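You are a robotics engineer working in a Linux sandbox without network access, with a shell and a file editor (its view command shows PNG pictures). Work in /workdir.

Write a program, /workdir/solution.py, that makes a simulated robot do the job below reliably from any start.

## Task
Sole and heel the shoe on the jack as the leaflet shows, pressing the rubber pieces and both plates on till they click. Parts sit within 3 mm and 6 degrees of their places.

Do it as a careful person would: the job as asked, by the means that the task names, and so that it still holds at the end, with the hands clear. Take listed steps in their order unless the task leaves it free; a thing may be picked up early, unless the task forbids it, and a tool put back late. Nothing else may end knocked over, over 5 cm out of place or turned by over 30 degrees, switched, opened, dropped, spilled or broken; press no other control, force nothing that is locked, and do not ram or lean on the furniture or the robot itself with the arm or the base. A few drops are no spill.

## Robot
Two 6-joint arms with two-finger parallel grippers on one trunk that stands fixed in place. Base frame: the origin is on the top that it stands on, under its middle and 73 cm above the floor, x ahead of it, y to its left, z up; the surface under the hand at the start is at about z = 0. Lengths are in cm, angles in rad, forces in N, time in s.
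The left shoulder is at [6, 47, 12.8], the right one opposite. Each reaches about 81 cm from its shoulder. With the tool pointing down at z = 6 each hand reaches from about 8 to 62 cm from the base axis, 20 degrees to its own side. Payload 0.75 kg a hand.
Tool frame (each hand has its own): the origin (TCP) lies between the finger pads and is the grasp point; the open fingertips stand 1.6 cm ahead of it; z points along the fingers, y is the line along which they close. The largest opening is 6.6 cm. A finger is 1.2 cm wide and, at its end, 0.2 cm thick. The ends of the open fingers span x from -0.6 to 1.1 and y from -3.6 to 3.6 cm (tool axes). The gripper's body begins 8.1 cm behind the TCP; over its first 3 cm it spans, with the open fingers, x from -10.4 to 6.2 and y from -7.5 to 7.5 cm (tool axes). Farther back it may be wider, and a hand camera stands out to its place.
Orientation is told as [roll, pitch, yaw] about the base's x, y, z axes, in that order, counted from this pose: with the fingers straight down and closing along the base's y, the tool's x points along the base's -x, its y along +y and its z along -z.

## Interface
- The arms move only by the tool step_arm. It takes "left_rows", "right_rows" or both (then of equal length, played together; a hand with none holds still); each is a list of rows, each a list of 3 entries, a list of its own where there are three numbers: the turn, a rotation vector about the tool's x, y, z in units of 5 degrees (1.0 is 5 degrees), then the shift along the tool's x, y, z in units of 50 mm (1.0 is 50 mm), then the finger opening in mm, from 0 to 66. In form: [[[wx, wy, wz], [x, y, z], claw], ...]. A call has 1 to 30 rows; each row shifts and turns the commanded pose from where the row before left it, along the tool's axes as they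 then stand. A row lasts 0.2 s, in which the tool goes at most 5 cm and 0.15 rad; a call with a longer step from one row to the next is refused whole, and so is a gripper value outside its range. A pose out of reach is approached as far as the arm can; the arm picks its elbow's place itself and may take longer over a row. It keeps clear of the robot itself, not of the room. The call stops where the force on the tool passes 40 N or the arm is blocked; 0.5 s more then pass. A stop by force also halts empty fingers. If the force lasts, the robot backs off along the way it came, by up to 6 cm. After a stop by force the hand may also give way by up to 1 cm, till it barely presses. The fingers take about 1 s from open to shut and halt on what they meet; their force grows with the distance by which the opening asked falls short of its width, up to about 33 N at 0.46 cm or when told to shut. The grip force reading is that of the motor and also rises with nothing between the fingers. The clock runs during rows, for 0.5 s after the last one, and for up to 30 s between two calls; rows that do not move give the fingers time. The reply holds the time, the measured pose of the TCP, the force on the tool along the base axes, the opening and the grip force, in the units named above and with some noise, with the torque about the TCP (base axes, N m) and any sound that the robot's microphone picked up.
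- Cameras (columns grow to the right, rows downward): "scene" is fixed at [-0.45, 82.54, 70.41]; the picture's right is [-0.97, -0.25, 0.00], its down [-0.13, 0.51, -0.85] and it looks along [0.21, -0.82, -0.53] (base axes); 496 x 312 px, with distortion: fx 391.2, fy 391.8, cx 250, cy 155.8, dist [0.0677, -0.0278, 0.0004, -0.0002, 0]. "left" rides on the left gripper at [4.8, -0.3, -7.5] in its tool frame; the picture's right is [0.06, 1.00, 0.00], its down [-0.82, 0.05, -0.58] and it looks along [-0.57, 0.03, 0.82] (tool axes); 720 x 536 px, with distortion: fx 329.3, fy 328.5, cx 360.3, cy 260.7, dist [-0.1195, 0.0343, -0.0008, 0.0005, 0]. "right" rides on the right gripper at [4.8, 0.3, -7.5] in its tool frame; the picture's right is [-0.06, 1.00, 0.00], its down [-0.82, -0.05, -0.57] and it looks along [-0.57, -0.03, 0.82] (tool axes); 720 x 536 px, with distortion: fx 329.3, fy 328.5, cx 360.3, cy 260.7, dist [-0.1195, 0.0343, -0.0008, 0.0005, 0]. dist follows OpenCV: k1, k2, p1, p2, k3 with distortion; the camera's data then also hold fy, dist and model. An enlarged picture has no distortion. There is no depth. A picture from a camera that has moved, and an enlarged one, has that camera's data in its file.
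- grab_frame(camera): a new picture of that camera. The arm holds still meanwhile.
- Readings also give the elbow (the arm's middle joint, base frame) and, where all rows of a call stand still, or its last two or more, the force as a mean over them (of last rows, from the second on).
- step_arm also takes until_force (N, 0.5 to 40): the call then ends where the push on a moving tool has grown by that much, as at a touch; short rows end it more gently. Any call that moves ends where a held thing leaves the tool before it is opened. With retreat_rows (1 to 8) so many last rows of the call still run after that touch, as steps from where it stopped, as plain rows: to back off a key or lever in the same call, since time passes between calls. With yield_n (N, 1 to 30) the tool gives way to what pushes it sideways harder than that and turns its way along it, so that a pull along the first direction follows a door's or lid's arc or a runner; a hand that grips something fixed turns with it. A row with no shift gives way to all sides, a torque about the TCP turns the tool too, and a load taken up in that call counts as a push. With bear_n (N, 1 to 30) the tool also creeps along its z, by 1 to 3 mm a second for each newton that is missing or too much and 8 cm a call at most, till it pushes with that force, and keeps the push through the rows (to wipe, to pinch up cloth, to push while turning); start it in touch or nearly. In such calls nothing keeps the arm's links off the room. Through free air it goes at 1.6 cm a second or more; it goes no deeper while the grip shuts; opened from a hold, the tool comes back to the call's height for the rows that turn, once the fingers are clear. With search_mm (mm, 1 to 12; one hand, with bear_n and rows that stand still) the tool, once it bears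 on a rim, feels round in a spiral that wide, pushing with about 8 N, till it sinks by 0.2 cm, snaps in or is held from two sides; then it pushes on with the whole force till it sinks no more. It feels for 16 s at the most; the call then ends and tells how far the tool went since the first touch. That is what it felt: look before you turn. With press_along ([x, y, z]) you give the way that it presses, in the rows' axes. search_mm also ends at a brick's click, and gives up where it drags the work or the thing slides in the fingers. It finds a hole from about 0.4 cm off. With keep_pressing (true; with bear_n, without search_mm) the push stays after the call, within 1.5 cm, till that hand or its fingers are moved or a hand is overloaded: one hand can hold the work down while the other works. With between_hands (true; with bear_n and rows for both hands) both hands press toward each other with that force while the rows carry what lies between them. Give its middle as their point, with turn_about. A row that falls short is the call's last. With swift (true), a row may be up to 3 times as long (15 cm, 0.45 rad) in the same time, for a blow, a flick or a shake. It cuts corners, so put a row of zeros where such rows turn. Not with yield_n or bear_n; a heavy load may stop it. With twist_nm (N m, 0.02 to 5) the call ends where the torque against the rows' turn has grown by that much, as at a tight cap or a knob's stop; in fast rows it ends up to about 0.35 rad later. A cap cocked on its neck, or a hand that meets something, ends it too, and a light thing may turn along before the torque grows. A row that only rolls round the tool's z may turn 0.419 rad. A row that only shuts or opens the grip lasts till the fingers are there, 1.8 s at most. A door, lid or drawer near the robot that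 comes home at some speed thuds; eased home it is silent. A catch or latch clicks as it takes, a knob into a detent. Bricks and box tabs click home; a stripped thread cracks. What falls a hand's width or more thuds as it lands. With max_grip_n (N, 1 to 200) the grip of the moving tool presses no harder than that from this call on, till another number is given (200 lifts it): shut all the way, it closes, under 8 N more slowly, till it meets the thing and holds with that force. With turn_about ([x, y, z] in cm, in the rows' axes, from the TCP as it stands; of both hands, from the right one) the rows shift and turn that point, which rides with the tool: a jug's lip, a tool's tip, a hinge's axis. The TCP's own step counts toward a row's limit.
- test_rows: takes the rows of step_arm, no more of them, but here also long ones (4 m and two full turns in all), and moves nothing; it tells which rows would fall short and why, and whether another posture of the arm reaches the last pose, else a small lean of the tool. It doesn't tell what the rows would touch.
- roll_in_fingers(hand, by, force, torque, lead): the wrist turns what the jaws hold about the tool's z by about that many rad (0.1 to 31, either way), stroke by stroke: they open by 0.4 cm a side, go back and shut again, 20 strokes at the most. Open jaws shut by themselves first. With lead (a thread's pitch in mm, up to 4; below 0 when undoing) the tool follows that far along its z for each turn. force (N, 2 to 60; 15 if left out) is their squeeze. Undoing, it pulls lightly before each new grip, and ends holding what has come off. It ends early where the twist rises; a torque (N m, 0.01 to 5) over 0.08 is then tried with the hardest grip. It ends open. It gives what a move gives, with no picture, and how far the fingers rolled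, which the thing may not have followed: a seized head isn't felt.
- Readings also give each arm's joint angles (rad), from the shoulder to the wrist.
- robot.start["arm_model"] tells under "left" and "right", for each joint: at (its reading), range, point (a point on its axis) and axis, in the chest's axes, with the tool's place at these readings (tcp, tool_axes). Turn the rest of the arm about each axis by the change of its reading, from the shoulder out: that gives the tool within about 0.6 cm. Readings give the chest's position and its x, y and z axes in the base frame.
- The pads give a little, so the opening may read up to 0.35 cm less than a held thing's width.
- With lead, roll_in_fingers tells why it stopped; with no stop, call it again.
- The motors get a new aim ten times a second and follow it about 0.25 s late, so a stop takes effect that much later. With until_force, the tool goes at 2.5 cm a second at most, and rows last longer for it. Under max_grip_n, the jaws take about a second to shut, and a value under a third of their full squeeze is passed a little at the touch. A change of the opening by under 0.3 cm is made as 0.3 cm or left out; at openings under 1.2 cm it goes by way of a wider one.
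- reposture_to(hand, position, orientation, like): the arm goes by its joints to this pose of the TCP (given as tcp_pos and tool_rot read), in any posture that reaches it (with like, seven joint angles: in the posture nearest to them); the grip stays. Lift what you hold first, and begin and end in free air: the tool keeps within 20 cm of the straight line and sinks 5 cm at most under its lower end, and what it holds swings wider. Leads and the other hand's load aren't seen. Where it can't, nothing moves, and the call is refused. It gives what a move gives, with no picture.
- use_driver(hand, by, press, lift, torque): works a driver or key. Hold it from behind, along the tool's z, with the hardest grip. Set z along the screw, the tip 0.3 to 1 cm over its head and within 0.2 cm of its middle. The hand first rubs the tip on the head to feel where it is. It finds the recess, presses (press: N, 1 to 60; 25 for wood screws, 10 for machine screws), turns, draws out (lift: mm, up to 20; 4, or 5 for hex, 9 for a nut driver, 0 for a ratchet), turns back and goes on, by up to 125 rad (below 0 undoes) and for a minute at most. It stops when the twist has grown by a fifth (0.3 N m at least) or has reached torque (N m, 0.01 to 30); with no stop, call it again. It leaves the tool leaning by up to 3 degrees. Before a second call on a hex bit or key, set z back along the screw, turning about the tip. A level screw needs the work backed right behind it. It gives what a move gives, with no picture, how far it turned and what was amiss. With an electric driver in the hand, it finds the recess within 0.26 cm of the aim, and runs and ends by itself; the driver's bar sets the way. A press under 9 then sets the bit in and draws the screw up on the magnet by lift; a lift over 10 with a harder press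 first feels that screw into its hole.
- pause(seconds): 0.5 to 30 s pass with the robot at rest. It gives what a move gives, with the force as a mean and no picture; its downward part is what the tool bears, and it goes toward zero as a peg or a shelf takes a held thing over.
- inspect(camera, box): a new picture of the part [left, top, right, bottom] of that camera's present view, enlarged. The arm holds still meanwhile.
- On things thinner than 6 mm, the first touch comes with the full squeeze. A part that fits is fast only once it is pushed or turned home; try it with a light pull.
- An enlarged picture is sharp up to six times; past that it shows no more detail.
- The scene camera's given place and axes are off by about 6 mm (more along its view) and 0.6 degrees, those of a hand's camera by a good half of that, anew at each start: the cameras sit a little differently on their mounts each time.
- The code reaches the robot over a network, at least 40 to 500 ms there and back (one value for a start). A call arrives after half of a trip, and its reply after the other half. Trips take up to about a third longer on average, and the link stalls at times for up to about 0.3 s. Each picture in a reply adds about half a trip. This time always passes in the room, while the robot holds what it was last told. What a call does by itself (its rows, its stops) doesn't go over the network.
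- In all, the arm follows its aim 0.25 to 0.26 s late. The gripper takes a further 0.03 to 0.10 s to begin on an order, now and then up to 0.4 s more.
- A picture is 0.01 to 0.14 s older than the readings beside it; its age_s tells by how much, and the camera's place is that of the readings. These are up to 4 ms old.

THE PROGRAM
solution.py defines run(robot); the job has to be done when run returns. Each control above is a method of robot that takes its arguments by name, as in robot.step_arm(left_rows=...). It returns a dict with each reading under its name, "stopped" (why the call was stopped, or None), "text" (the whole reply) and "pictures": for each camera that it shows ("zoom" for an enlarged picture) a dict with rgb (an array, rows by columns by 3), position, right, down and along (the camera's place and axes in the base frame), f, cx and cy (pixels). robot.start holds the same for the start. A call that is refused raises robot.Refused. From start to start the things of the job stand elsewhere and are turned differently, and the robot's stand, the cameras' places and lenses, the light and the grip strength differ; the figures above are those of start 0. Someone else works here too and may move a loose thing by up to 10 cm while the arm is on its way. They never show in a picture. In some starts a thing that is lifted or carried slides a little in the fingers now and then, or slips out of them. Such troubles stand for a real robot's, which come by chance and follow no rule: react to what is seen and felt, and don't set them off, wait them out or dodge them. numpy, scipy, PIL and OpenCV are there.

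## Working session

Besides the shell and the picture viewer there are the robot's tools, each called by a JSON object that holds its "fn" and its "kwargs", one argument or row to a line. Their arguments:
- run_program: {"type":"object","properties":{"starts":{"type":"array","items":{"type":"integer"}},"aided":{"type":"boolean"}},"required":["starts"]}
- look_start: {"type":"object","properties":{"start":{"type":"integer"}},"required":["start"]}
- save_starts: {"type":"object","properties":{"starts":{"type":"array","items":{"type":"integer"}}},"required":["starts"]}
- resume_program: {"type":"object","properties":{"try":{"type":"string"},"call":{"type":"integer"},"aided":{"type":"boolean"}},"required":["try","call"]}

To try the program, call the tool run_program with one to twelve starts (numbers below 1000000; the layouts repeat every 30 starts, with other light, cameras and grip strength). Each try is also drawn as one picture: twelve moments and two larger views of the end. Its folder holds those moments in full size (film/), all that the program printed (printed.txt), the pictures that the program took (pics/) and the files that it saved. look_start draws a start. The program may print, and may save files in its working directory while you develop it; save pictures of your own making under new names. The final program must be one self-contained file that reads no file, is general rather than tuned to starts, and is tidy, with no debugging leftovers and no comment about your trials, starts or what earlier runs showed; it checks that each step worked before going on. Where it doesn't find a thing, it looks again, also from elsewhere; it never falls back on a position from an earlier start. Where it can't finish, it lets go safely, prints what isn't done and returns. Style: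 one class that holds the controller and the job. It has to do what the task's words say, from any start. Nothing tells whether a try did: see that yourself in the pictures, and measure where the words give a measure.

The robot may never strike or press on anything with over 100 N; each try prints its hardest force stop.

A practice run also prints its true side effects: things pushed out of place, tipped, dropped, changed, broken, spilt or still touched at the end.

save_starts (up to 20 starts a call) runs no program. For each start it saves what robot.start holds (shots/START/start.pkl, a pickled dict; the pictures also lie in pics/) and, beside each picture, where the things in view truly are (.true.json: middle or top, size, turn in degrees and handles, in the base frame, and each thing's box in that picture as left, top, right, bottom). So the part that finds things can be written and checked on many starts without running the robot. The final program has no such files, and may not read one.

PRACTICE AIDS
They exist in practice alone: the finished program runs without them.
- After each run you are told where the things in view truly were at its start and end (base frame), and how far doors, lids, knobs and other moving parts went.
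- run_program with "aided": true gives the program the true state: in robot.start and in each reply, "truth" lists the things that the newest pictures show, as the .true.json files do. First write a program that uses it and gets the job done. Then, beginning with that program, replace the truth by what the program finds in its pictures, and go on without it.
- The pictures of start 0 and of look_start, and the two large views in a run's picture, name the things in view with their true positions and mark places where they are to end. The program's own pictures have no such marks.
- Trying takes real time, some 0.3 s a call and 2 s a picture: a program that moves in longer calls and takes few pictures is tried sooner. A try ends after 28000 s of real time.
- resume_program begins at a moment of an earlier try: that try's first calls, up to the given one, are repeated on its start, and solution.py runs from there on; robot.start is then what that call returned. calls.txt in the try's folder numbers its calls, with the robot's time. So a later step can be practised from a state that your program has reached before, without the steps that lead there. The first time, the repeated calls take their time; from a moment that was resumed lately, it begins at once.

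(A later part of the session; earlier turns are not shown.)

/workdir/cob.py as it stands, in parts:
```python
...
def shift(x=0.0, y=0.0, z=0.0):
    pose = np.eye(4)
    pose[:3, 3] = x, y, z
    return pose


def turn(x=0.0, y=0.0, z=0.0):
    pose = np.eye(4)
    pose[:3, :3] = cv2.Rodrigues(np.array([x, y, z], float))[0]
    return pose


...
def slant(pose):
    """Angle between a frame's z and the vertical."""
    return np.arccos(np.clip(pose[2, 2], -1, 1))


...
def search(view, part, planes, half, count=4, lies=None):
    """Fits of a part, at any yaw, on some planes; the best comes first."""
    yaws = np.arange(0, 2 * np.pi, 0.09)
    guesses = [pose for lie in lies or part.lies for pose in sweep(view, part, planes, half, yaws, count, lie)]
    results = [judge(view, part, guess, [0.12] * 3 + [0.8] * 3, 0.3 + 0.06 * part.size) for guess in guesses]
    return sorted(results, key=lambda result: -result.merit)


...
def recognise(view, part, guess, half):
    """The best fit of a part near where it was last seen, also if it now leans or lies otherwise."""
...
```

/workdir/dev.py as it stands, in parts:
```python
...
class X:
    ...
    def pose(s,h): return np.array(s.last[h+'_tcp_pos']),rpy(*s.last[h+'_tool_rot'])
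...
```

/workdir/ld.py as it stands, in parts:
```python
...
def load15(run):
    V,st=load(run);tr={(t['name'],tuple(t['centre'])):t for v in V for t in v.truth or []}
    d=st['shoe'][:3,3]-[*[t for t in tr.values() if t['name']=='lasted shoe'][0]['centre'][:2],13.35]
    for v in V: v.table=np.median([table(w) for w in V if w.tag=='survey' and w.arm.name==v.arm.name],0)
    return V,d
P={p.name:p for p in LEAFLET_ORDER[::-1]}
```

View /workdir/v/a.png

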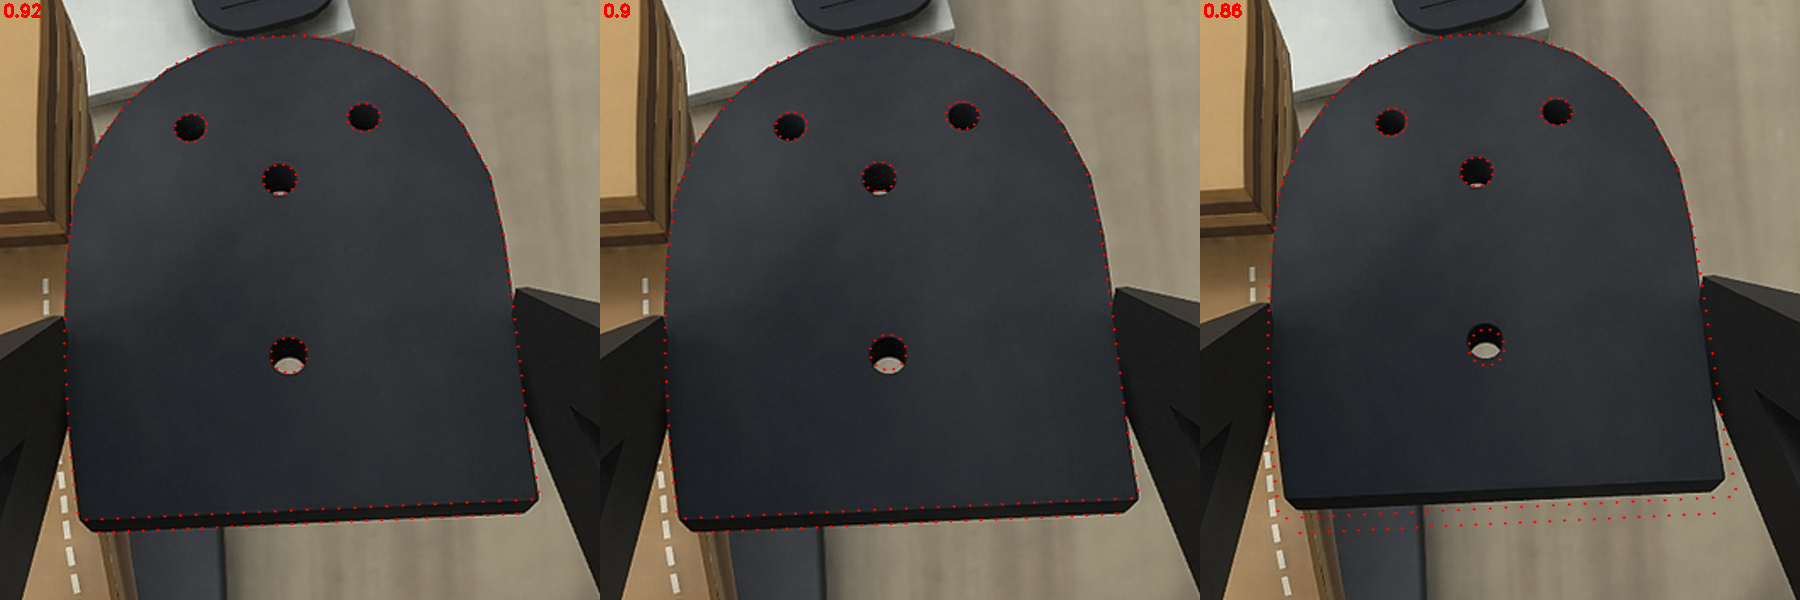

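```bash
cd /workdir && cat > t.py <<'EOF'
import glob,re,numpy as np
for f in sorted(glob.glob('runs/*/log.txt')):
    name='';L=open(f).read().split('\n');tg=0
    for l in L:
        m=re.search(r'\] plan (.*?) (left|right)',l)
        if m: name=m.group(1)
        m=re.match(r'\[(\d+) t=(\d+).*\] gripped',l)
        if m: tg=int(m.group(2));cg=int(m.group(1))
        m=re.match(r'\[(\d+) t=(\d+).*\] hold (\d+) sup ([\d.]+).*\[(.*)\]',l)
        if m:
            v=np.array(m.group(5).split(),float)
            if len(v)==6 and (abs(v[1])>.1 or abs(v[3])>.25 or abs(v[5])>.2 or float(m.group(4))<.6): print(f[5:-8],m.group(1),name,'dt',int(m.group(2))-tg,'view',m.group(3),m.group(4),v)
        m=re.search(r'\[(\d+) t=([\d.]+)\].*row (\d+).*left the tool',l)
        if m: print(f[5:-8],m.group(1),name,'DROP dt %.0f calls %d row %s'%(float(m.group(2))-tg,int(m.group(1))-cg,m.group(3)))
EOF
python t.py
```

```text
016_start1 62 steel shank DROP dt 6 calls 2 row 14
020_start0 149 leather outsole dt 7 view 36 0.27 [-0.011  0.083 -0.004  0.196  0.022  0.105]
020_start0 152 leather outsole dt 13 view 37 0.32 [ 0.121  0.062 -0.081  0.292  0.129  0.196]
020_start0 160 leather outsole dt 24 view 38 0.27 [ 0.021  0.045 -0.025  0.293  0.194  0.377]
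020_start0 162 leather outsole dt 27 view 39 0.31 [-0.002  0.212  0.012  1.033  0.028  0.185]
020_start0 170 leather outsole dt 38 view 40 0.26 [-0.023 -0.08   0.026  1.419  0.023 -0.457]
020_start2 221 tan heel lift DROP dt 2 calls 1 row 5
022_start2 221 tan heel lift DROP dt 2 calls 1 row 6
022_start2 252 tan heel lift dt 23 view 11 0.87 [-0.001 -0.113 -0.001 -0.026 -0.002  0.059]
022_start2 254 tan heel lift dt 25 view 12 0.90 [ 0.001  0.113 -0.    -0.02  -0.005 -0.052]
023_start2 331 rubber heel piece dt 8 view 3 0.45 [ 0.018 -0.092 -0.007  0.185 -0.021 -0.153]
023_start2 351 rubber heel piece dt 8 view 7 0.63 [-0.012  0.041  0.014 -1.2   -0.095  0.951]
023_start2 353 rubber heel piece dt 11 view 8 0.81 [-0.03   0.88   0.037 -0.164 -0.007 -0.19 ]
023_start2 385 rubber heel piece dt 7 view 16 0.45 [ 0.044 -0.084  0.024  0.195 -0.059  0.167]
023_start2 409 rubber heel piece dt 7 view 22 0.69 [ 0.012 -0.046  0.04  -1.003 -0.05   0.98 ]
023_start2 435 rubber heel piece dt 8 view 29 0.73 [ 0.011 -0.049  0.024 -0.813 -0.002  0.87 ]
023_start2 462 rubber heel piece dt 6 view 36 0.38 [ 0.003 -0.021 -0.023  0.094  0.042  0.004]
023_start2 482 rubber heel piece dt 6 view 40 0.51 [-0.126 -0.088 -0.097  0.141  0.125 -0.002]
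023_start2 484 rubber heel piece dt 10 view 41 0.43 [ 0.001 -0.005  0.001  0.013  0.005 -0.026]
023_start2 505 rubber heel piece dt 6 view 45 0.37 [ 0.004 -0.022 -0.007  0.112  0.009  0.024]
023_start2 525 rubber heel piece dt 7 view 49 0.70 [ 0.012 -0.043  0.042 -1.004 -0.003  0.92 ]
023_start2 555 rubber heel piece dt 7 view 56 0.73 [-0.023 -0.044 -0.091 -1.062 -0.045  0.839]
023_start2 584 rubber heel piece dt 7 view 63 0.70 [ 0.013 -0.018  0.003 -0.821 -0.067  0.889]
023_start2 610 rubber heel piece dt 7 view 70 0.43 [-0.    -0.021  0.002  0.104  0.013  0.012]
023_start2 632 rubber heel piece dt 6 view 74 0.37 [-0.004 -0.012 -0.     0.084 -0.012  0.018]
023_start2 653 rubber heel piece dt 8 view 78 0.66 [-0.013 -0.018 -0.07  -1.121 -0.044  0.985]
023_start2 657 rubber heel piece dt 13 view 80 0.57 [0.011 0.001 0.028 0.058 0.041 0.017]
023_start2 659 rubber heel piece dt 15 view 81 0.57 [ 0.004 -0.003  0.005  0.009  0.018  0.018]
023_start2 662 rubber heel piece dt 19 view 82 0.59 [-0.003 -0.019  0.002  0.164 -0.002 -0.027]
023_start2 667 rubber heel piece dt 26 view 83 0.88 [ 0.004  0.063  0.004  0.296  0.036 -0.866]
024_start0 244 leather outsole dt 58 view 51 0.46 [-0.007  0.01   0.008 -0.072 -0.014 -0.048]
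024_start2 251 brown heel lift dt 6 view 59 0.92 [ 0.005  0.019  0.006 -1.163  0.009  0.162]
024_start2 259 brown heel lift dt 17 view 61 0.85 [-0.023  0.833  0.048 -0.195  0.255  0.478]
024_start2 309 tan heel lift dt 7 view 74 0.89 [-0.019 -0.002  0.044  0.689 -0.005  0.141]
024_start2 310 tan heel lift DROP dt 10 calls 4 row 4
024_start2 333 tan heel lift DROP dt 4 calls 2 row 1
024_start2 381 rubber heel piece dt 8 view 91 0.63 [-0.003 -0.115  0.046  0.553  0.007  0.004]
024_start2 477 rubber heel piece dt 4 view 109 0.87 [-0.003 -0.672  0.    -0.468  0.003  0.28 ]
024_start2 507 rubber heel piece DROP dt 2 calls 1 row 4
025_start0 178 leather outsole DROP dt 5 calls 2 row 5
025_start0 247 brown heel lift dt 6 view 59 0.92 [ 0.003  0.01   0.005 -0.428  0.003  0.173]
025_start0 344 brown heel lift dt 5 view 80 0.86 [-0.     0.072  0.005  0.436 -0.005  0.225]
025_start0 491 tan heel lift dt 5 view 112 0.89 [-0.001 -0.003  0.003 -0.263 -0.013 -0.07 ]
025_start0 535 brown heel lift dt 10 view 123 0.84 [ 0.002 -0.007  0.004  0.287 -0.003  0.11 ]
025_start0 625 brown heel lift dt 10 view 144 0.91 [ 0.001  0.042 -0.005 -0.433  0.003  0.182]
025_start1 110 cork filler DROP dt 6 calls 2 row 13
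025_start1 183 leather outsole dt 6 view 38 0.32 [-0.014  0.141 -0.001 -0.159  0.228 -0.017]
025_start1 207 leather outsole dt 6 view 42 0.33 [-0.129  0.155  0.034 -0.369  0.451 -0.028]
025_start1 231 leather outsole dt 5 view 46 0.87 [ 0.002 -0.319  0.001 -0.169  0.023  0.168]
025_start1 270 brown heel lift dt 8 view 55 0.87 [ 0.001  0.003 -0.008  0.164 -0.002  0.202]
031_start1 210 tan heel lift dt 6 view 50 0.90 [ 0.007 -0.001  0.009 -0.307  0.     0.236]
031_start1 379 rubber heel piece dt 24 view 88 0.84 [-0.     0.067 -0.002  0.41   0.002  0.257]
031_start14 54 steel shank dt 4 view 19 0.89 [-0.057 -0.089  0.012  0.347  0.034  0.137]
032_start14 101 cork filler DROP dt 4 calls 2 row 6
032_start14 279 tan heel lift dt 6 view 65 0.80 [ 0.02  -0.128 -0.005 -0.053  0.008  0.056]
032_start14 415 rubber heel piece dt 6 view 96 0.38 [ 0.002  0.001 -0.004  0.62  -0.01   0.172]
032_start14 524 steel toe plate DROP dt 5 calls 2 row 8
032_start14 540 steel toe plate DROP dt 5 calls 2 row 8
032_start3 525 brass heel plate dt 40 view 128 0.82 [ 0.014 -0.005  0.001 -0.192  0.042  0.285]
```

```bash
cd /workdir && ls runs | tr '\n' ' '; cat > t.py <<'EOF'
from ld import *
import glob,collections
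Z=collections.defaultdict(list)
for run in sorted(glob.glob('runs/015_*')):
    V,d=load15(run[5:]);out=[]
    for v in V:
        if v.tag in P and v.tag not in ('steel shank','leather outsole'):
            p=P[v.tag];t=v.true;pose=shift(*np.array(t['centre'])+d)@turn(z=np.radians(t['yaw']));
            if abs(t['centre'][2]-2)>.25: continue
            pose[2,3]=1.8;r=recognise(v,p,pose,1.5)
            if r.merit>.6 and slant(r.pose)<.1: out.append((v.tag,r.pose[2,3],v.arm.name,norm(v.pose[:3,3]-r.pose[:3,3])))
    print(run[5:],' '.join('%s%s %.2f'%(n.split()[0][:3],n.split()[1][:1],z) for n,z,a,D in out),'dist',np.mean([o[3] for o in out]).round(1),flush=True)
EOF
python t.py; grep -E "examine.*(toe|brass|pad|rubber heel|cork)" runs/032_start3/log.txt | awk '{print $6,$7,$8,$(NF-2)}' | tr '\n' ';' | cut -c1-1500
```

```text
002_start1 004_start0 005_start0 006_start0 007_start0 008_start0 009_start0 010_start1 010_start2 010_start3 012_start1 013_start0 013_start4 014_start11 014_start12 014_start16 014_start18 014_start20 014_start3 014_start5 014_start8 015_start11 015_start16 015_start18 015_start20 015_start3 015_start36 015_start47 015_start5 015_start8 015_start9 016_start0 016_start1 017_start0 018_start0 018_start8 019_start0 019_start8 020_start0 020_start2 021_start0 022_start2 023_start2 024_start0 024_start2 025_start0 025_start1 026_start0 027_start0 028_start0 029_start14 030_start0 031_start1 031_start14 032_start14 032_start3 015_start11 corf 1.57 corf 1.66 rubg 1.64 rubg 1.56 broh 1.87 broh 1.90 rubh 1.77 rubh 1.85 brah 2.00 brah 1.82 stet 1.96 stet 2.01 dist 17.2
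015_start16 corf 1.75 corf 1.66 broh 1.80 broh 1.72 rubh 1.81 rubh 1.69 brah 1.81 brah 1.79 stet 1.91 stet 1.75 dist 17.2
015_start18 corf 1.99 corf 1.80 broh 1.82 broh 1.80 rubh 1.72 rubh 1.75 brah 1.61 stet 1.84 stet 2.02 dist 17.3
015_start20 corf 1.92 corf 1.84 broh 1.79 broh 1.74 rubh 1.81 rubh 1.82 brah 2.01 brah 1.73 stet 1.90 stet 2.10 dist 17.2
015_start3 rubg 1.96 rubg 1.99 broh 1.84 broh 1.80 rubh 1.78 rubh 1.82 brah 1.84 brah 1.72 stet 1.95 stet 1.94 dist 17.2
015_start36 rubg 1.79 rubg 1.77 broh 1.80 broh 1.76 rubh 1.80 rubh 1.84 brah 1.88 brah 1.79 stet 2.05 stet 1.94 dist 17.3
015_start47 corf 1.96 corf 1.96 rubg 1.99 rubg 1.94 broh 1.92 broh 1.88 rubh 1.87 rubh 1.93 brah 1.79 stet 2.10 stet 1.94 dist 17.1
015_start5 corf 1.71 corf 1.72 rubg 1.76 rubg 1.79 broh 1.78 broh 1.76 rubh 1.76 rubh 1.81 brah 1.60 brah 1.57 stet 1.81 stet 1.99 dist 17.2
015_start8 corf 1.64 corf 1.71 rubg 1.76 rubg 1.82 broh 1.85 broh 1.82 rubh 1.78 rubh 1.76 brah 1.53 stet 1.93 stet 2.02 dist 17.4
015_start9 corf 1.71 corf 1.69 rubg 1.70 rubg 1.70 broh 1.81 broh 1.81 rubh 1.70 rubh 1.70 brah 1.66 brah 1.50 stet 1.75 stet 1.74 dist 17.2
cork filler merit 0.748];cork filler merit 1.947];cork filler merit 2.793];cork filler merit 2.411];cork filler merit 2.436];cork filler merit 2.421];rubber heel piece 1.757];rubber heel piece 1.745];rubber heel piece 1.774];rubber heel piece -0.067];rubber heel piece -0.081];rubber heel piece -0.057];brass heel plate 1.814];brass heel plate 1.854];brass heel plate 1.789];brass heel plate 0.118];brass heel plate 0.072];brass heel plate 0.341];brass heel plate 0.228];brass heel plate ];brass heel plate ];brass heel plate 0.494];brass heel plate 0.131];brass heel plate 0.145];brass heel plate 0.377];brass heel plate 0.125];brass heel plate 0.099];brass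 heel plate 0.408];brass heel plate 0.555];brass heel plate 0.445];brass heel plate 0.146];brass heel plate 0.153];brass heel plate ];brass heel plate 0.327];brass heel plate 0.366];brass heel plate 0.528];brass heel plate 0.486];brass heel plate ];brass heel plate 0.286];brass heel plate 0.423];rubber grip pad 1.947];rubber grip pad 1.957];rubber grip pad 1.905];rubber grip pad 1.931];rubber grip pad 1.947];rubber grip pad 1.909];rubber grip pad 1.947];rubber grip pad 1.936];rubber grip pad 1.928];rubber grip pad 1.954];rubber grip pad 1.961];rubber grip pad 1.929];rubber grip pad 1.973];rubber grip pad ];rubber grip pad 1.941];steel toe plate 1.735];steel toe plate 1.844];steel toe plate 1.804];
```

```bash
cd /workdir && wc -l src/*.py
```

```text
   185 src/a_base.py
   243 src/b_shapes.py
   296 src/c_vision.py
   469 src/d_control.py
    92 src/e_job.py
   650 src/e_job2.py
    31 src/x_collect.py
    18 src/x_first.py
    33 src/x_fric.py
    15 src/x_probe.py
    21 src/x_touch.py
  2053 total
```

```bash
cd /workdir && cat src/b_shapes.py
```

```text
# ---------------------------------------------------------------------------- the shoe and its parts
# Shoe frame: origin under the middle of the shoe at the height of the heel seat, x to the toe.

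SEAT_HEIGHT = 13.25
STATIONS = -12.5 * np.cos(np.arange(25) * np.pi / 24)
INNER_SIDE = [-0.4, -0.92, -1.6, -2.21, -2.71, -3.03, -3.095, -3.055, -2.905, -2.65, -2.46, -2.66, -3.085,
              -3.62, -4.18, -4.48, -4.51, -4.465, -4.3, -3.89, -3.33, -2.7, -2.05, -1.41, -0.97]
OUTER_SIDE = [0.41, 0.915, 1.595, 2.205, 2.695, 3.01, 3.075, 3.04, 2.99, 3.01, 3.115, 3.42, 3.755,
              4.1, 4.42, 4.51, 4.33, 4.1, 3.735, 3.14, 2.42, 1.66, 0.93, 0.24, -0.21]
HEEL_PINS = [(-9.997, -0.004), (-7.367, -0.004)]
TOE_PINS = [(10.618, 0.758), (10.618, -1.635)]
PAD_HOLES = [(3.54, -0.04), (7.73, -0.04)]
BRASS_HOLES = [(-10.946, 1.295), (-10.946, -1.303)]
PIN_RADIUS, PIN_TIP, HEEL_PIN_TOP, TOE_PIN_TOP = 0.19, 0.115, 3.08, 2.72


def rise(x):
    """Height of the bare shoe over its heel seat."""
    return np.interp(x, [-5.24, -3.975, 0.25, 1.52], [0.0, 0.185, 1.62, 1.805])


def sole_outline(end=12.5):
    x = np.r_[STATIONS[STATIONS < end], end]
    return np.vstack([np.c_[x, np.interp(x, STATIONS, INNER_SIDE)],
                      np.c_[x, np.interp(x, STATIONS, OUTER_SIDE)][::-1]])


def rounded(middle, half_length, half_width, corner, steps=1, rear=None):
    """A rectangle whose corners are cut off in so many steps along a circle."""
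    points = []
    radii = (corner, rear or corner, rear or corner, corner)
    for quarter, (sign, corner) in enumerate(zip(((1, 1), (-1, 1), (-1, -1), (1, -1)), radii)):
        angle = (quarter + np.linspace(0, 1, steps + 1)) * np.pi / 2
        centre = np.multiply(sign, (half_length - corner, half_width - corner))
        points.append(centre + corner * np.c_[np.cos(angle), np.sin(angle)])
    return np.vstack(points) + middle


def holes(places, radius=0.25):
    return [rounded(place, radius, radius, radius, 3) for place in places]


def sample(polygon, height, spacing):
    """Points along a polygon that lies on a surface, and the directions of its sides there."""
    points, along = [], []
    for start, end in zip(polygon, np.roll(polygon, -1, axis=0)):
        length = norm(end - start)
        count = int(np.ceil(length / spacing - 1e-6))
        points += [start + (end - start) * (k + 0.5) / count for k in range(count)]
        along += [unit(end - start)] * count
    points, along = np.array(points), np.array(along)
    slope = (height(points[:, 0] + 0.01 * along[:, 0]) - height(points[:, 0])) / 0.01
    return np.c_[points, height(points[:, 0])], unit(np.c_[along, slope])


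def slab(name, outline, thick, level=0.0, bent=False, marks=(), places=(), pegs=0.0, spacing=0.2, **more):
    """A flat part, drawn counterclockwise in the shoe frame where it belongs.

    Its own frame lies in the middle of its underside. marks are holes or hollows in its faces.
    More may be told:
    colour   mean and spread of its tone against the table's
    lies     how it may rest on a table
    twins    the turns that leave it the same
    grips    the lines (x, y, direction) across which it may be pinched
    gates    the x at which the fingers may come down, where the grips are nearly too wide for them
    bite     the height of the fingertips over its underside
    places   where pins or pegs hold it
    entry    the height over its seat at which these engage
    pegs     the length of its own pegs
    topples  how it tips over on them
    sunk     whether it drops into a hollow
    soft     whether a pinch squeezes it
    combs    the lines across which it may stand proud after it is let go
    press    where to press it for the click
    """
    outline = np.array(outline, float)
    middle = (outline.min(axis=0) + outline.max(axis=0)) / 2
    base = rise(middle[0]) if bent else 0.0

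    def height(x):
        return rise(x + middle[0]) - base if bent else np.zeros_like(x)

    def slope(x):
        return (height(x + 0.05) - height(x - 0.05)) / 0.1

    outline = outline - middle
    rim, along = sample(outline, height, spacing)
    out = unit(np.c_[along[:, 1], -along[:, 0], np.zeros(len(rim))])
    sector = np.round(np.arctan2(out[:, 1], out[:, 0]) / (np.pi / 2)).astype(int) % 4
    lines = [sample(np.array(mark) - middle, height, spacing) for mark in marks]
    inner = np.vstack([rim[:: len(rim) // 12, :2] * [k, k - 0.15] for k in (0.4, 0.75)])
    usual = dict(pins=[], pieces=[], colour=None, shiny=False, lies=[np.eye(4)], twins=[np.eye(4)], bite=0.1,
                 entry=thick, topples=np.eye(4), sunk=False, soft=False, combs=[], press=[], gates=[])
    return Record(name=name, thick=thick, height=height, slope=slope, rim=rim, along=along,
                  out=out, up=unit(np.c_[-slope(rim[:, 0]), np.zeros(len(rim)), np.ones(len(rim))]),
                  weight=len(rim) / 4 / np.bincount(sector)[sector],
                  marks=np.vstack([np.zeros((0, 3))] + [points for points, _ in lines]),
                  marks_along=np.vstack([np.zeros((0, 3))] + [way for _, way in lines]),
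                  inner=np.c_[inner, height(inner[:, 0]) + thick], size=norm(rim, axis=1).max(),
                  places=np.array([(x, y, level + base + height(x - middle[0])) for x, y in places]),
                  pegs=pegs, feet=np.array([(*place - middle, -pegs) for place in places if pegs]).reshape(-1, 3),
                  seat=shift(*middle, level + base), **{**usual, **more})


def sketch(marks=np.zeros((0, 3)), along=np.zeros((0, 3)), pins=(), pieces=()):
    """A model with no rim of its own: lines, pins as (foot, top), and (part, pose) pieces."""
    return Record(rim=None, marks=marks, marks_along=along, pins=pins, pieces=pieces)


def squeezed(part, share):
    """A soft part as it looks when it is pinched to a share of its width."""
    narrow = [1.0, share, 1.0]
    return Record(**{**vars(part), "rim": part.rim * narrow, "marks": part.marks * narrow, "inner": part.inner * narrow})


def half_turns(thick, *axes):
    return [np.eye(4)] + [shift(z=thick / 2) @ turn(*np.pi * np.eye(3)[axis]) @ shift(z=-thick / 2) for axis in axes]


def under(part, pose, points, margin=0.0):
    """Which of some points lie within a part's outline, seen from above."""
    outline = carry(pose, part.rim)[:, :2].astype(np.float32)
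    return np.array([cv2.pointPolygonTest(outline, (float(x), float(y)), True) > -margin for x, y, _ in points], bool)


def blocks_of(part, pose, depth=0.0):
    """Boxes that enclose a part, slice by slice, and what lies so deep under it."""
    x = part.rim[:, 0]
    cuts = np.linspace(x.min(), x.max(), int(np.ptp(x) / 1.8) + 2)
    found = []
    for start, end in zip(cuts, cuts[1:]):
        low, high = part.height(np.array([start, end]))
        frame = shift(start, 0, low) @ turn(y=-np.arctan2(high - low, end - start))
        across = part.rim[(x > start - 0.1) & (x < end + 0.1), 1]
        found.append(block(pose @ frame, (0, across.min(), -depth),
                           (np.hypot(end - start, high - low), across.max(), part.thick)))
    return found


def holds_of(part, lines, bite, tilts=np.arange(-0.84, 0.85, 0.12)):
    """Every way to set the fingers astride a part across some lines, with their tips at the height of bite.

    Each has the tool's pose in the part's frame, its pose as it comes down, the width there, the normal of the
    face that is turned to the hand, a cost, and whether it is near enough to the middle to carry the part level.
    """
    found = []
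    for rank, (x, y, direction) in enumerate(lines):
        frame = shift(*(x, y) - part.seat[:2, 3]) @ turn(z=direction)
        local = carry(inv(frame), part.rim)
        span = local[np.abs(local[:, 0]) < 0.5, 1]
        x, y, _ = carry(frame, (0, (span.max() + span.min()) / 2, 0))
        middle = shift(x, y, part.height(x)) @ turn(y=-np.arctan(part.slope(x))) @ turn(z=direction) @ shift(z=part.thick / 2)
        faces = [(middle @ turn(y=flip), np.ptp(span), part.thick) for flip in (0, np.pi)]
        faces += [(middle @ turn(x=roll), part.thick, 0.7) for roll in (np.pi / 2, -np.pi / 2) if np.ptp(span) < 2]
        for (face, width, depth), side, tilt in itertools.product(faces, (0, np.pi), tilts):
            corner = shift(-0.4 * np.tanh(tilt / 0.3), 0, bite - depth / 2 + 0.5 * abs(np.sin(tilt)))
            tool = face @ turn(z=side) @ corner @ turn(y=tilt) @ DOWN
            gates = [shift(gate - part.seat[0, 3] - x) @ tool for gate in part.gates] or [tool]
            found += [(tool, gate, width, face[:3, 2], 0.15 * (rank + k) + 1.5 * tilt**2, abs(x) < 4.5)
                      for k, gate in enumerate(gates)]
    return Record(**dict(zip(("tool", "gate", "width", "up", "cost", "firm"), map(np.array, zip(*found)))))


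def touches_at(point, tilts):
    """Every way to set the shut fingertips at a point of a part's frame, told like its holds."""
    ways = list(itertools.product(np.arange(8) * np.pi / 4, tilts))
    tools = np.array([shift(*point) @ turn(z=yaw) @ shift(-0.4 * np.tanh(tilt / 0.3), 0, 0.5 * abs(np.sin(tilt)))
                      @ turn(y=tilt) @ DOWN for yaw, tilt in ways])
    return Record(tool=tools, gate=tools, width=np.zeros(len(ways)), up=np.tile([0, 0, 1], (len(ways), 1)),
                  cost=1 + tools[:, 2, 2])


TAN = (0.13, -0.2, 0.03), (0.03, 0.06, 0.17)
BROWN = (0.16, 0.018, -0.45), (0.035, 0.035, 0.18)
BLACK = (-0.115, 0.213, -0.88), (0.03, 0.035, 0.22)
STEEL = (-0.105, 0.185, 0.15), (0.03, 0.04, 0.35)
WHITE = (-0.09, 0.15, 0.3), (0.03, 0.04, 0.2)
SHADE = np.array([0.04, -0.07, -0.55])
HEEL = dict(grips=[(-8.45, 0, 0), (-7.8, 0, 0.01)], gates=[-6.1, -10.4], places=HEEL_PINS)

SHOE = slab("shoe", sole_outline(), 0.0, bent=True, spacing=0.3,
            marks=[rounded((5.88, -0.062), 2.965, 2.467, 1.193), rounded((-1.863, 0.38), 4.49, 0.77, 0.0)])
SHOE.pins = [carry(inv(SHOE.seat), [(x, y, rise(x)), (x, y, top)])
             for places, top in ((HEEL_PINS, HEEL_PIN_TOP), (TOE_PINS, TOE_PIN_TOP)) for x, y in places]
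SHANK = slab("steel shank", rounded((-1.863, 0.38), 4.4, 0.7, 0.29), 0.3, -0.3, bent=True, spacing=0.12,
             colour=STEEL, shiny=True, twins=half_turns(0.3, 1),
             lies=[turn(y=0.24), turn(x=np.pi / 2) @ turn(y=0.24), turn(x=-np.pi / 2) @ turn(y=0.24)],
             grips=[(x, 0.38, 0) for x in (-1.863, -0.7, -3.0, 0.9, -4.6)], bite=-0.03,
             sunk=True, combs=[(1.3, 0.38, 0), (-4.7, 0.38, 0)])
CORK = slab("cork filler", rounded((5.88, -0.062), 2.895, 2.395, 1.19), 0.4, 1.405,
            colour=((0.21, -0.225, -0.27), (0.04, 0.05, 0.2)), twins=half_turns(0.4, 0, 1, 2),
            grips=[(5.88, -0.062, k * np.pi / 2) for k in (0, 1)] + [(5.88 + x, -0.062, 0) for x in (-1.1, 1.1)],
            sunk=True, combs=[(7.3, -0.062, 0), (4.45, -0.062, 0)])
OUTSOLE = slab("leather outsole", sole_outline(), 0.5, 0.0, bent=True, spacing=0.3,
               marks=holes(HEEL_PINS + TOE_PINS + PAD_HOLES), colour=TAN, lies=[turn(y=0.1)],
               grips=[(-3.6, 0, 0.06), (-2.7, 0, 0.03), (-5.2, 0, 0.08), (-7.2, 0, 0.03)], bite=0.05,
               places=HEEL_PINS, entry=HEEL_PIN_TOP, combs=[(11.5, -0.45, 0)])
LIFTS = [slab(f"{kind} heel lift", sole_outline(-5.38), 0.5, level, marks=holes(HEEL_PINS, 0.28), colour=colour,
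              entry=HEEL_PIN_TOP - level, **HEEL)
         for level, (kind, colour) in zip((0.5, 1.0, 1.5, 2.0), [("brown", BROWN), ("tan", TAN)] * 2)]
RUBBER = slab("rubber heel piece", sole_outline(-5.38), 0.6, 2.5, marks=holes(HEEL_PINS + BRASS_HOLES), colour=BLACK,
              soft=True, bite=0.15, entry=HEEL_PIN_TOP - 2.5, press=[(-8.68, 0), *HEEL_PINS], **HEEL)
BRASS = slab("brass heel plate", [(-12.28, 0.87), (-12.28, -0.87), (-11.95, -1.43), (-11.45, -1.95), (-10.9, -2.32),
                                  (-10.25, -2.6), (-9.65, -2.735), (-9.65, 2.735), (-10.25, 2.6), (-10.9, 2.32),
                                  (-11.45, 1.95), (-11.95, 1.43)], 0.4, 3.1, spacing=0.15,
             colour=((0.12, -0.75, 0.0), (0.1, 0.25, 0.35)), shiny=True, grips=[(-11, 0, np.pi / 2)],
             places=BRASS_HOLES, entry=0.4, pegs=0.4, topples=turn(y=0.35), press=[(-10.9, 0), *BRASS_HOLES])
PAD = slab("rubber grip pad", rounded((5.635, -0.04), 3.295, 2.69, 1.8, 4, 1.37), 0.4, 2.305, colour=BLACK, soft=True,
           grips=[(x, 0, 0) for x in (5.5, 4.4, 6.6)], places=PAD_HOLES, entry=0.45, pegs=0.45,
           press=[(5.635, -0.04), *PAD_HOLES])
TOE = slab("steel toe plate", [(9.63, -3.72), (10.45, -3.25), (11.1, -2.77), (11.55, -2.32), (11.97, -1.85),
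                               (12.345, -1.22), (12.345, 0.0), (11.97, 0.73), (11.55, 1.29), (11.1, 1.82),
                               (10.45, 2.44), (9.63, 3.035)], 0.4, 2.305, marks=holes(TOE_PINS), spacing=0.15,
           colour=STEEL, shiny=True, grips=[(11, -0.6, np.pi / 2)],
           places=TOE_PINS, entry=TOE_PIN_TOP - 2.305, press=[(10.65, -0.44), (10.65, 0.1), (10.65, -1.0)])
LEAFLET_ORDER = [SHANK, CORK, OUTSOLE, *LIFTS, RUBBER, BRASS, PAD, TOE]

# The boards' posts: corners (x, y, x, y) and height.
SOLE_POSTS = [(3.3, -6.7, 7.7, -2.3, 3.6), (-10.3, -6.05, -7.2, -2.95, 1.8), (-5.1, 4.8, -4.1, 7.2, 3.6),
              (-12.9, 4.8, -11.9, 7.2, 1.8), (-0.1, 4.7, 3.1, 7.3, 1.8), (9.3, 4.7, 12.1, 7.3, 1.8)]
BOARD = slab("board", rounded((0, 0), 14, 9, 0.0), 0.8, spacing=0.4, colour=WHITE)
POSTS = sketch(pieces=[(post, post.seat) for post in (slab("post", [(a, b), (c, b), (c, d), (a, d)], 0.0, top)
                                                      for a, b, c, d, top in SOLE_POSTS)])
LEAFLET = slab("leaflet", rounded((0, 0), 21, 14.1, 0.0), 0.0, spacing=0.7)
LEAFLET_FACE = shift(0, -4.82, 13.25) @ turn(x=np.radians(70))


def footing(layers, part):
    """Of the layers on the shoe, the one that a part is to rest on, and its model less the edges that are covered."""
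    top = max(k for k, layer in enumerate(layers) if under(layer.part, layer.pose, [part.seat[:3, 3]])[0])
    base, pose = layers[top].part, layers[top].pose
    rim, marks = np.ones(len(base.rim), bool), np.ones(len(base.marks), bool)
    for later in layers[top + 1:]:
        rim &= ~under(later.part, later.pose, carry(pose, base.rim), 0.3)
        marks &= ~under(later.part, later.pose, carry(pose, base.marks), 0.1)
    changes = dict(weight=base.weight * rim, marks=base.marks[marks], marks_along=base.marks_along[marks])
    return layers[top], Record(**{**vars(base), **changes})


def pins_for(part):
    """A model of the pins that a part goes onto, in the shoe frame."""
    return sketch(pins=[(foot, foot + [0, 0, part.entry]) for foot in part.places if not part.pegs])
```

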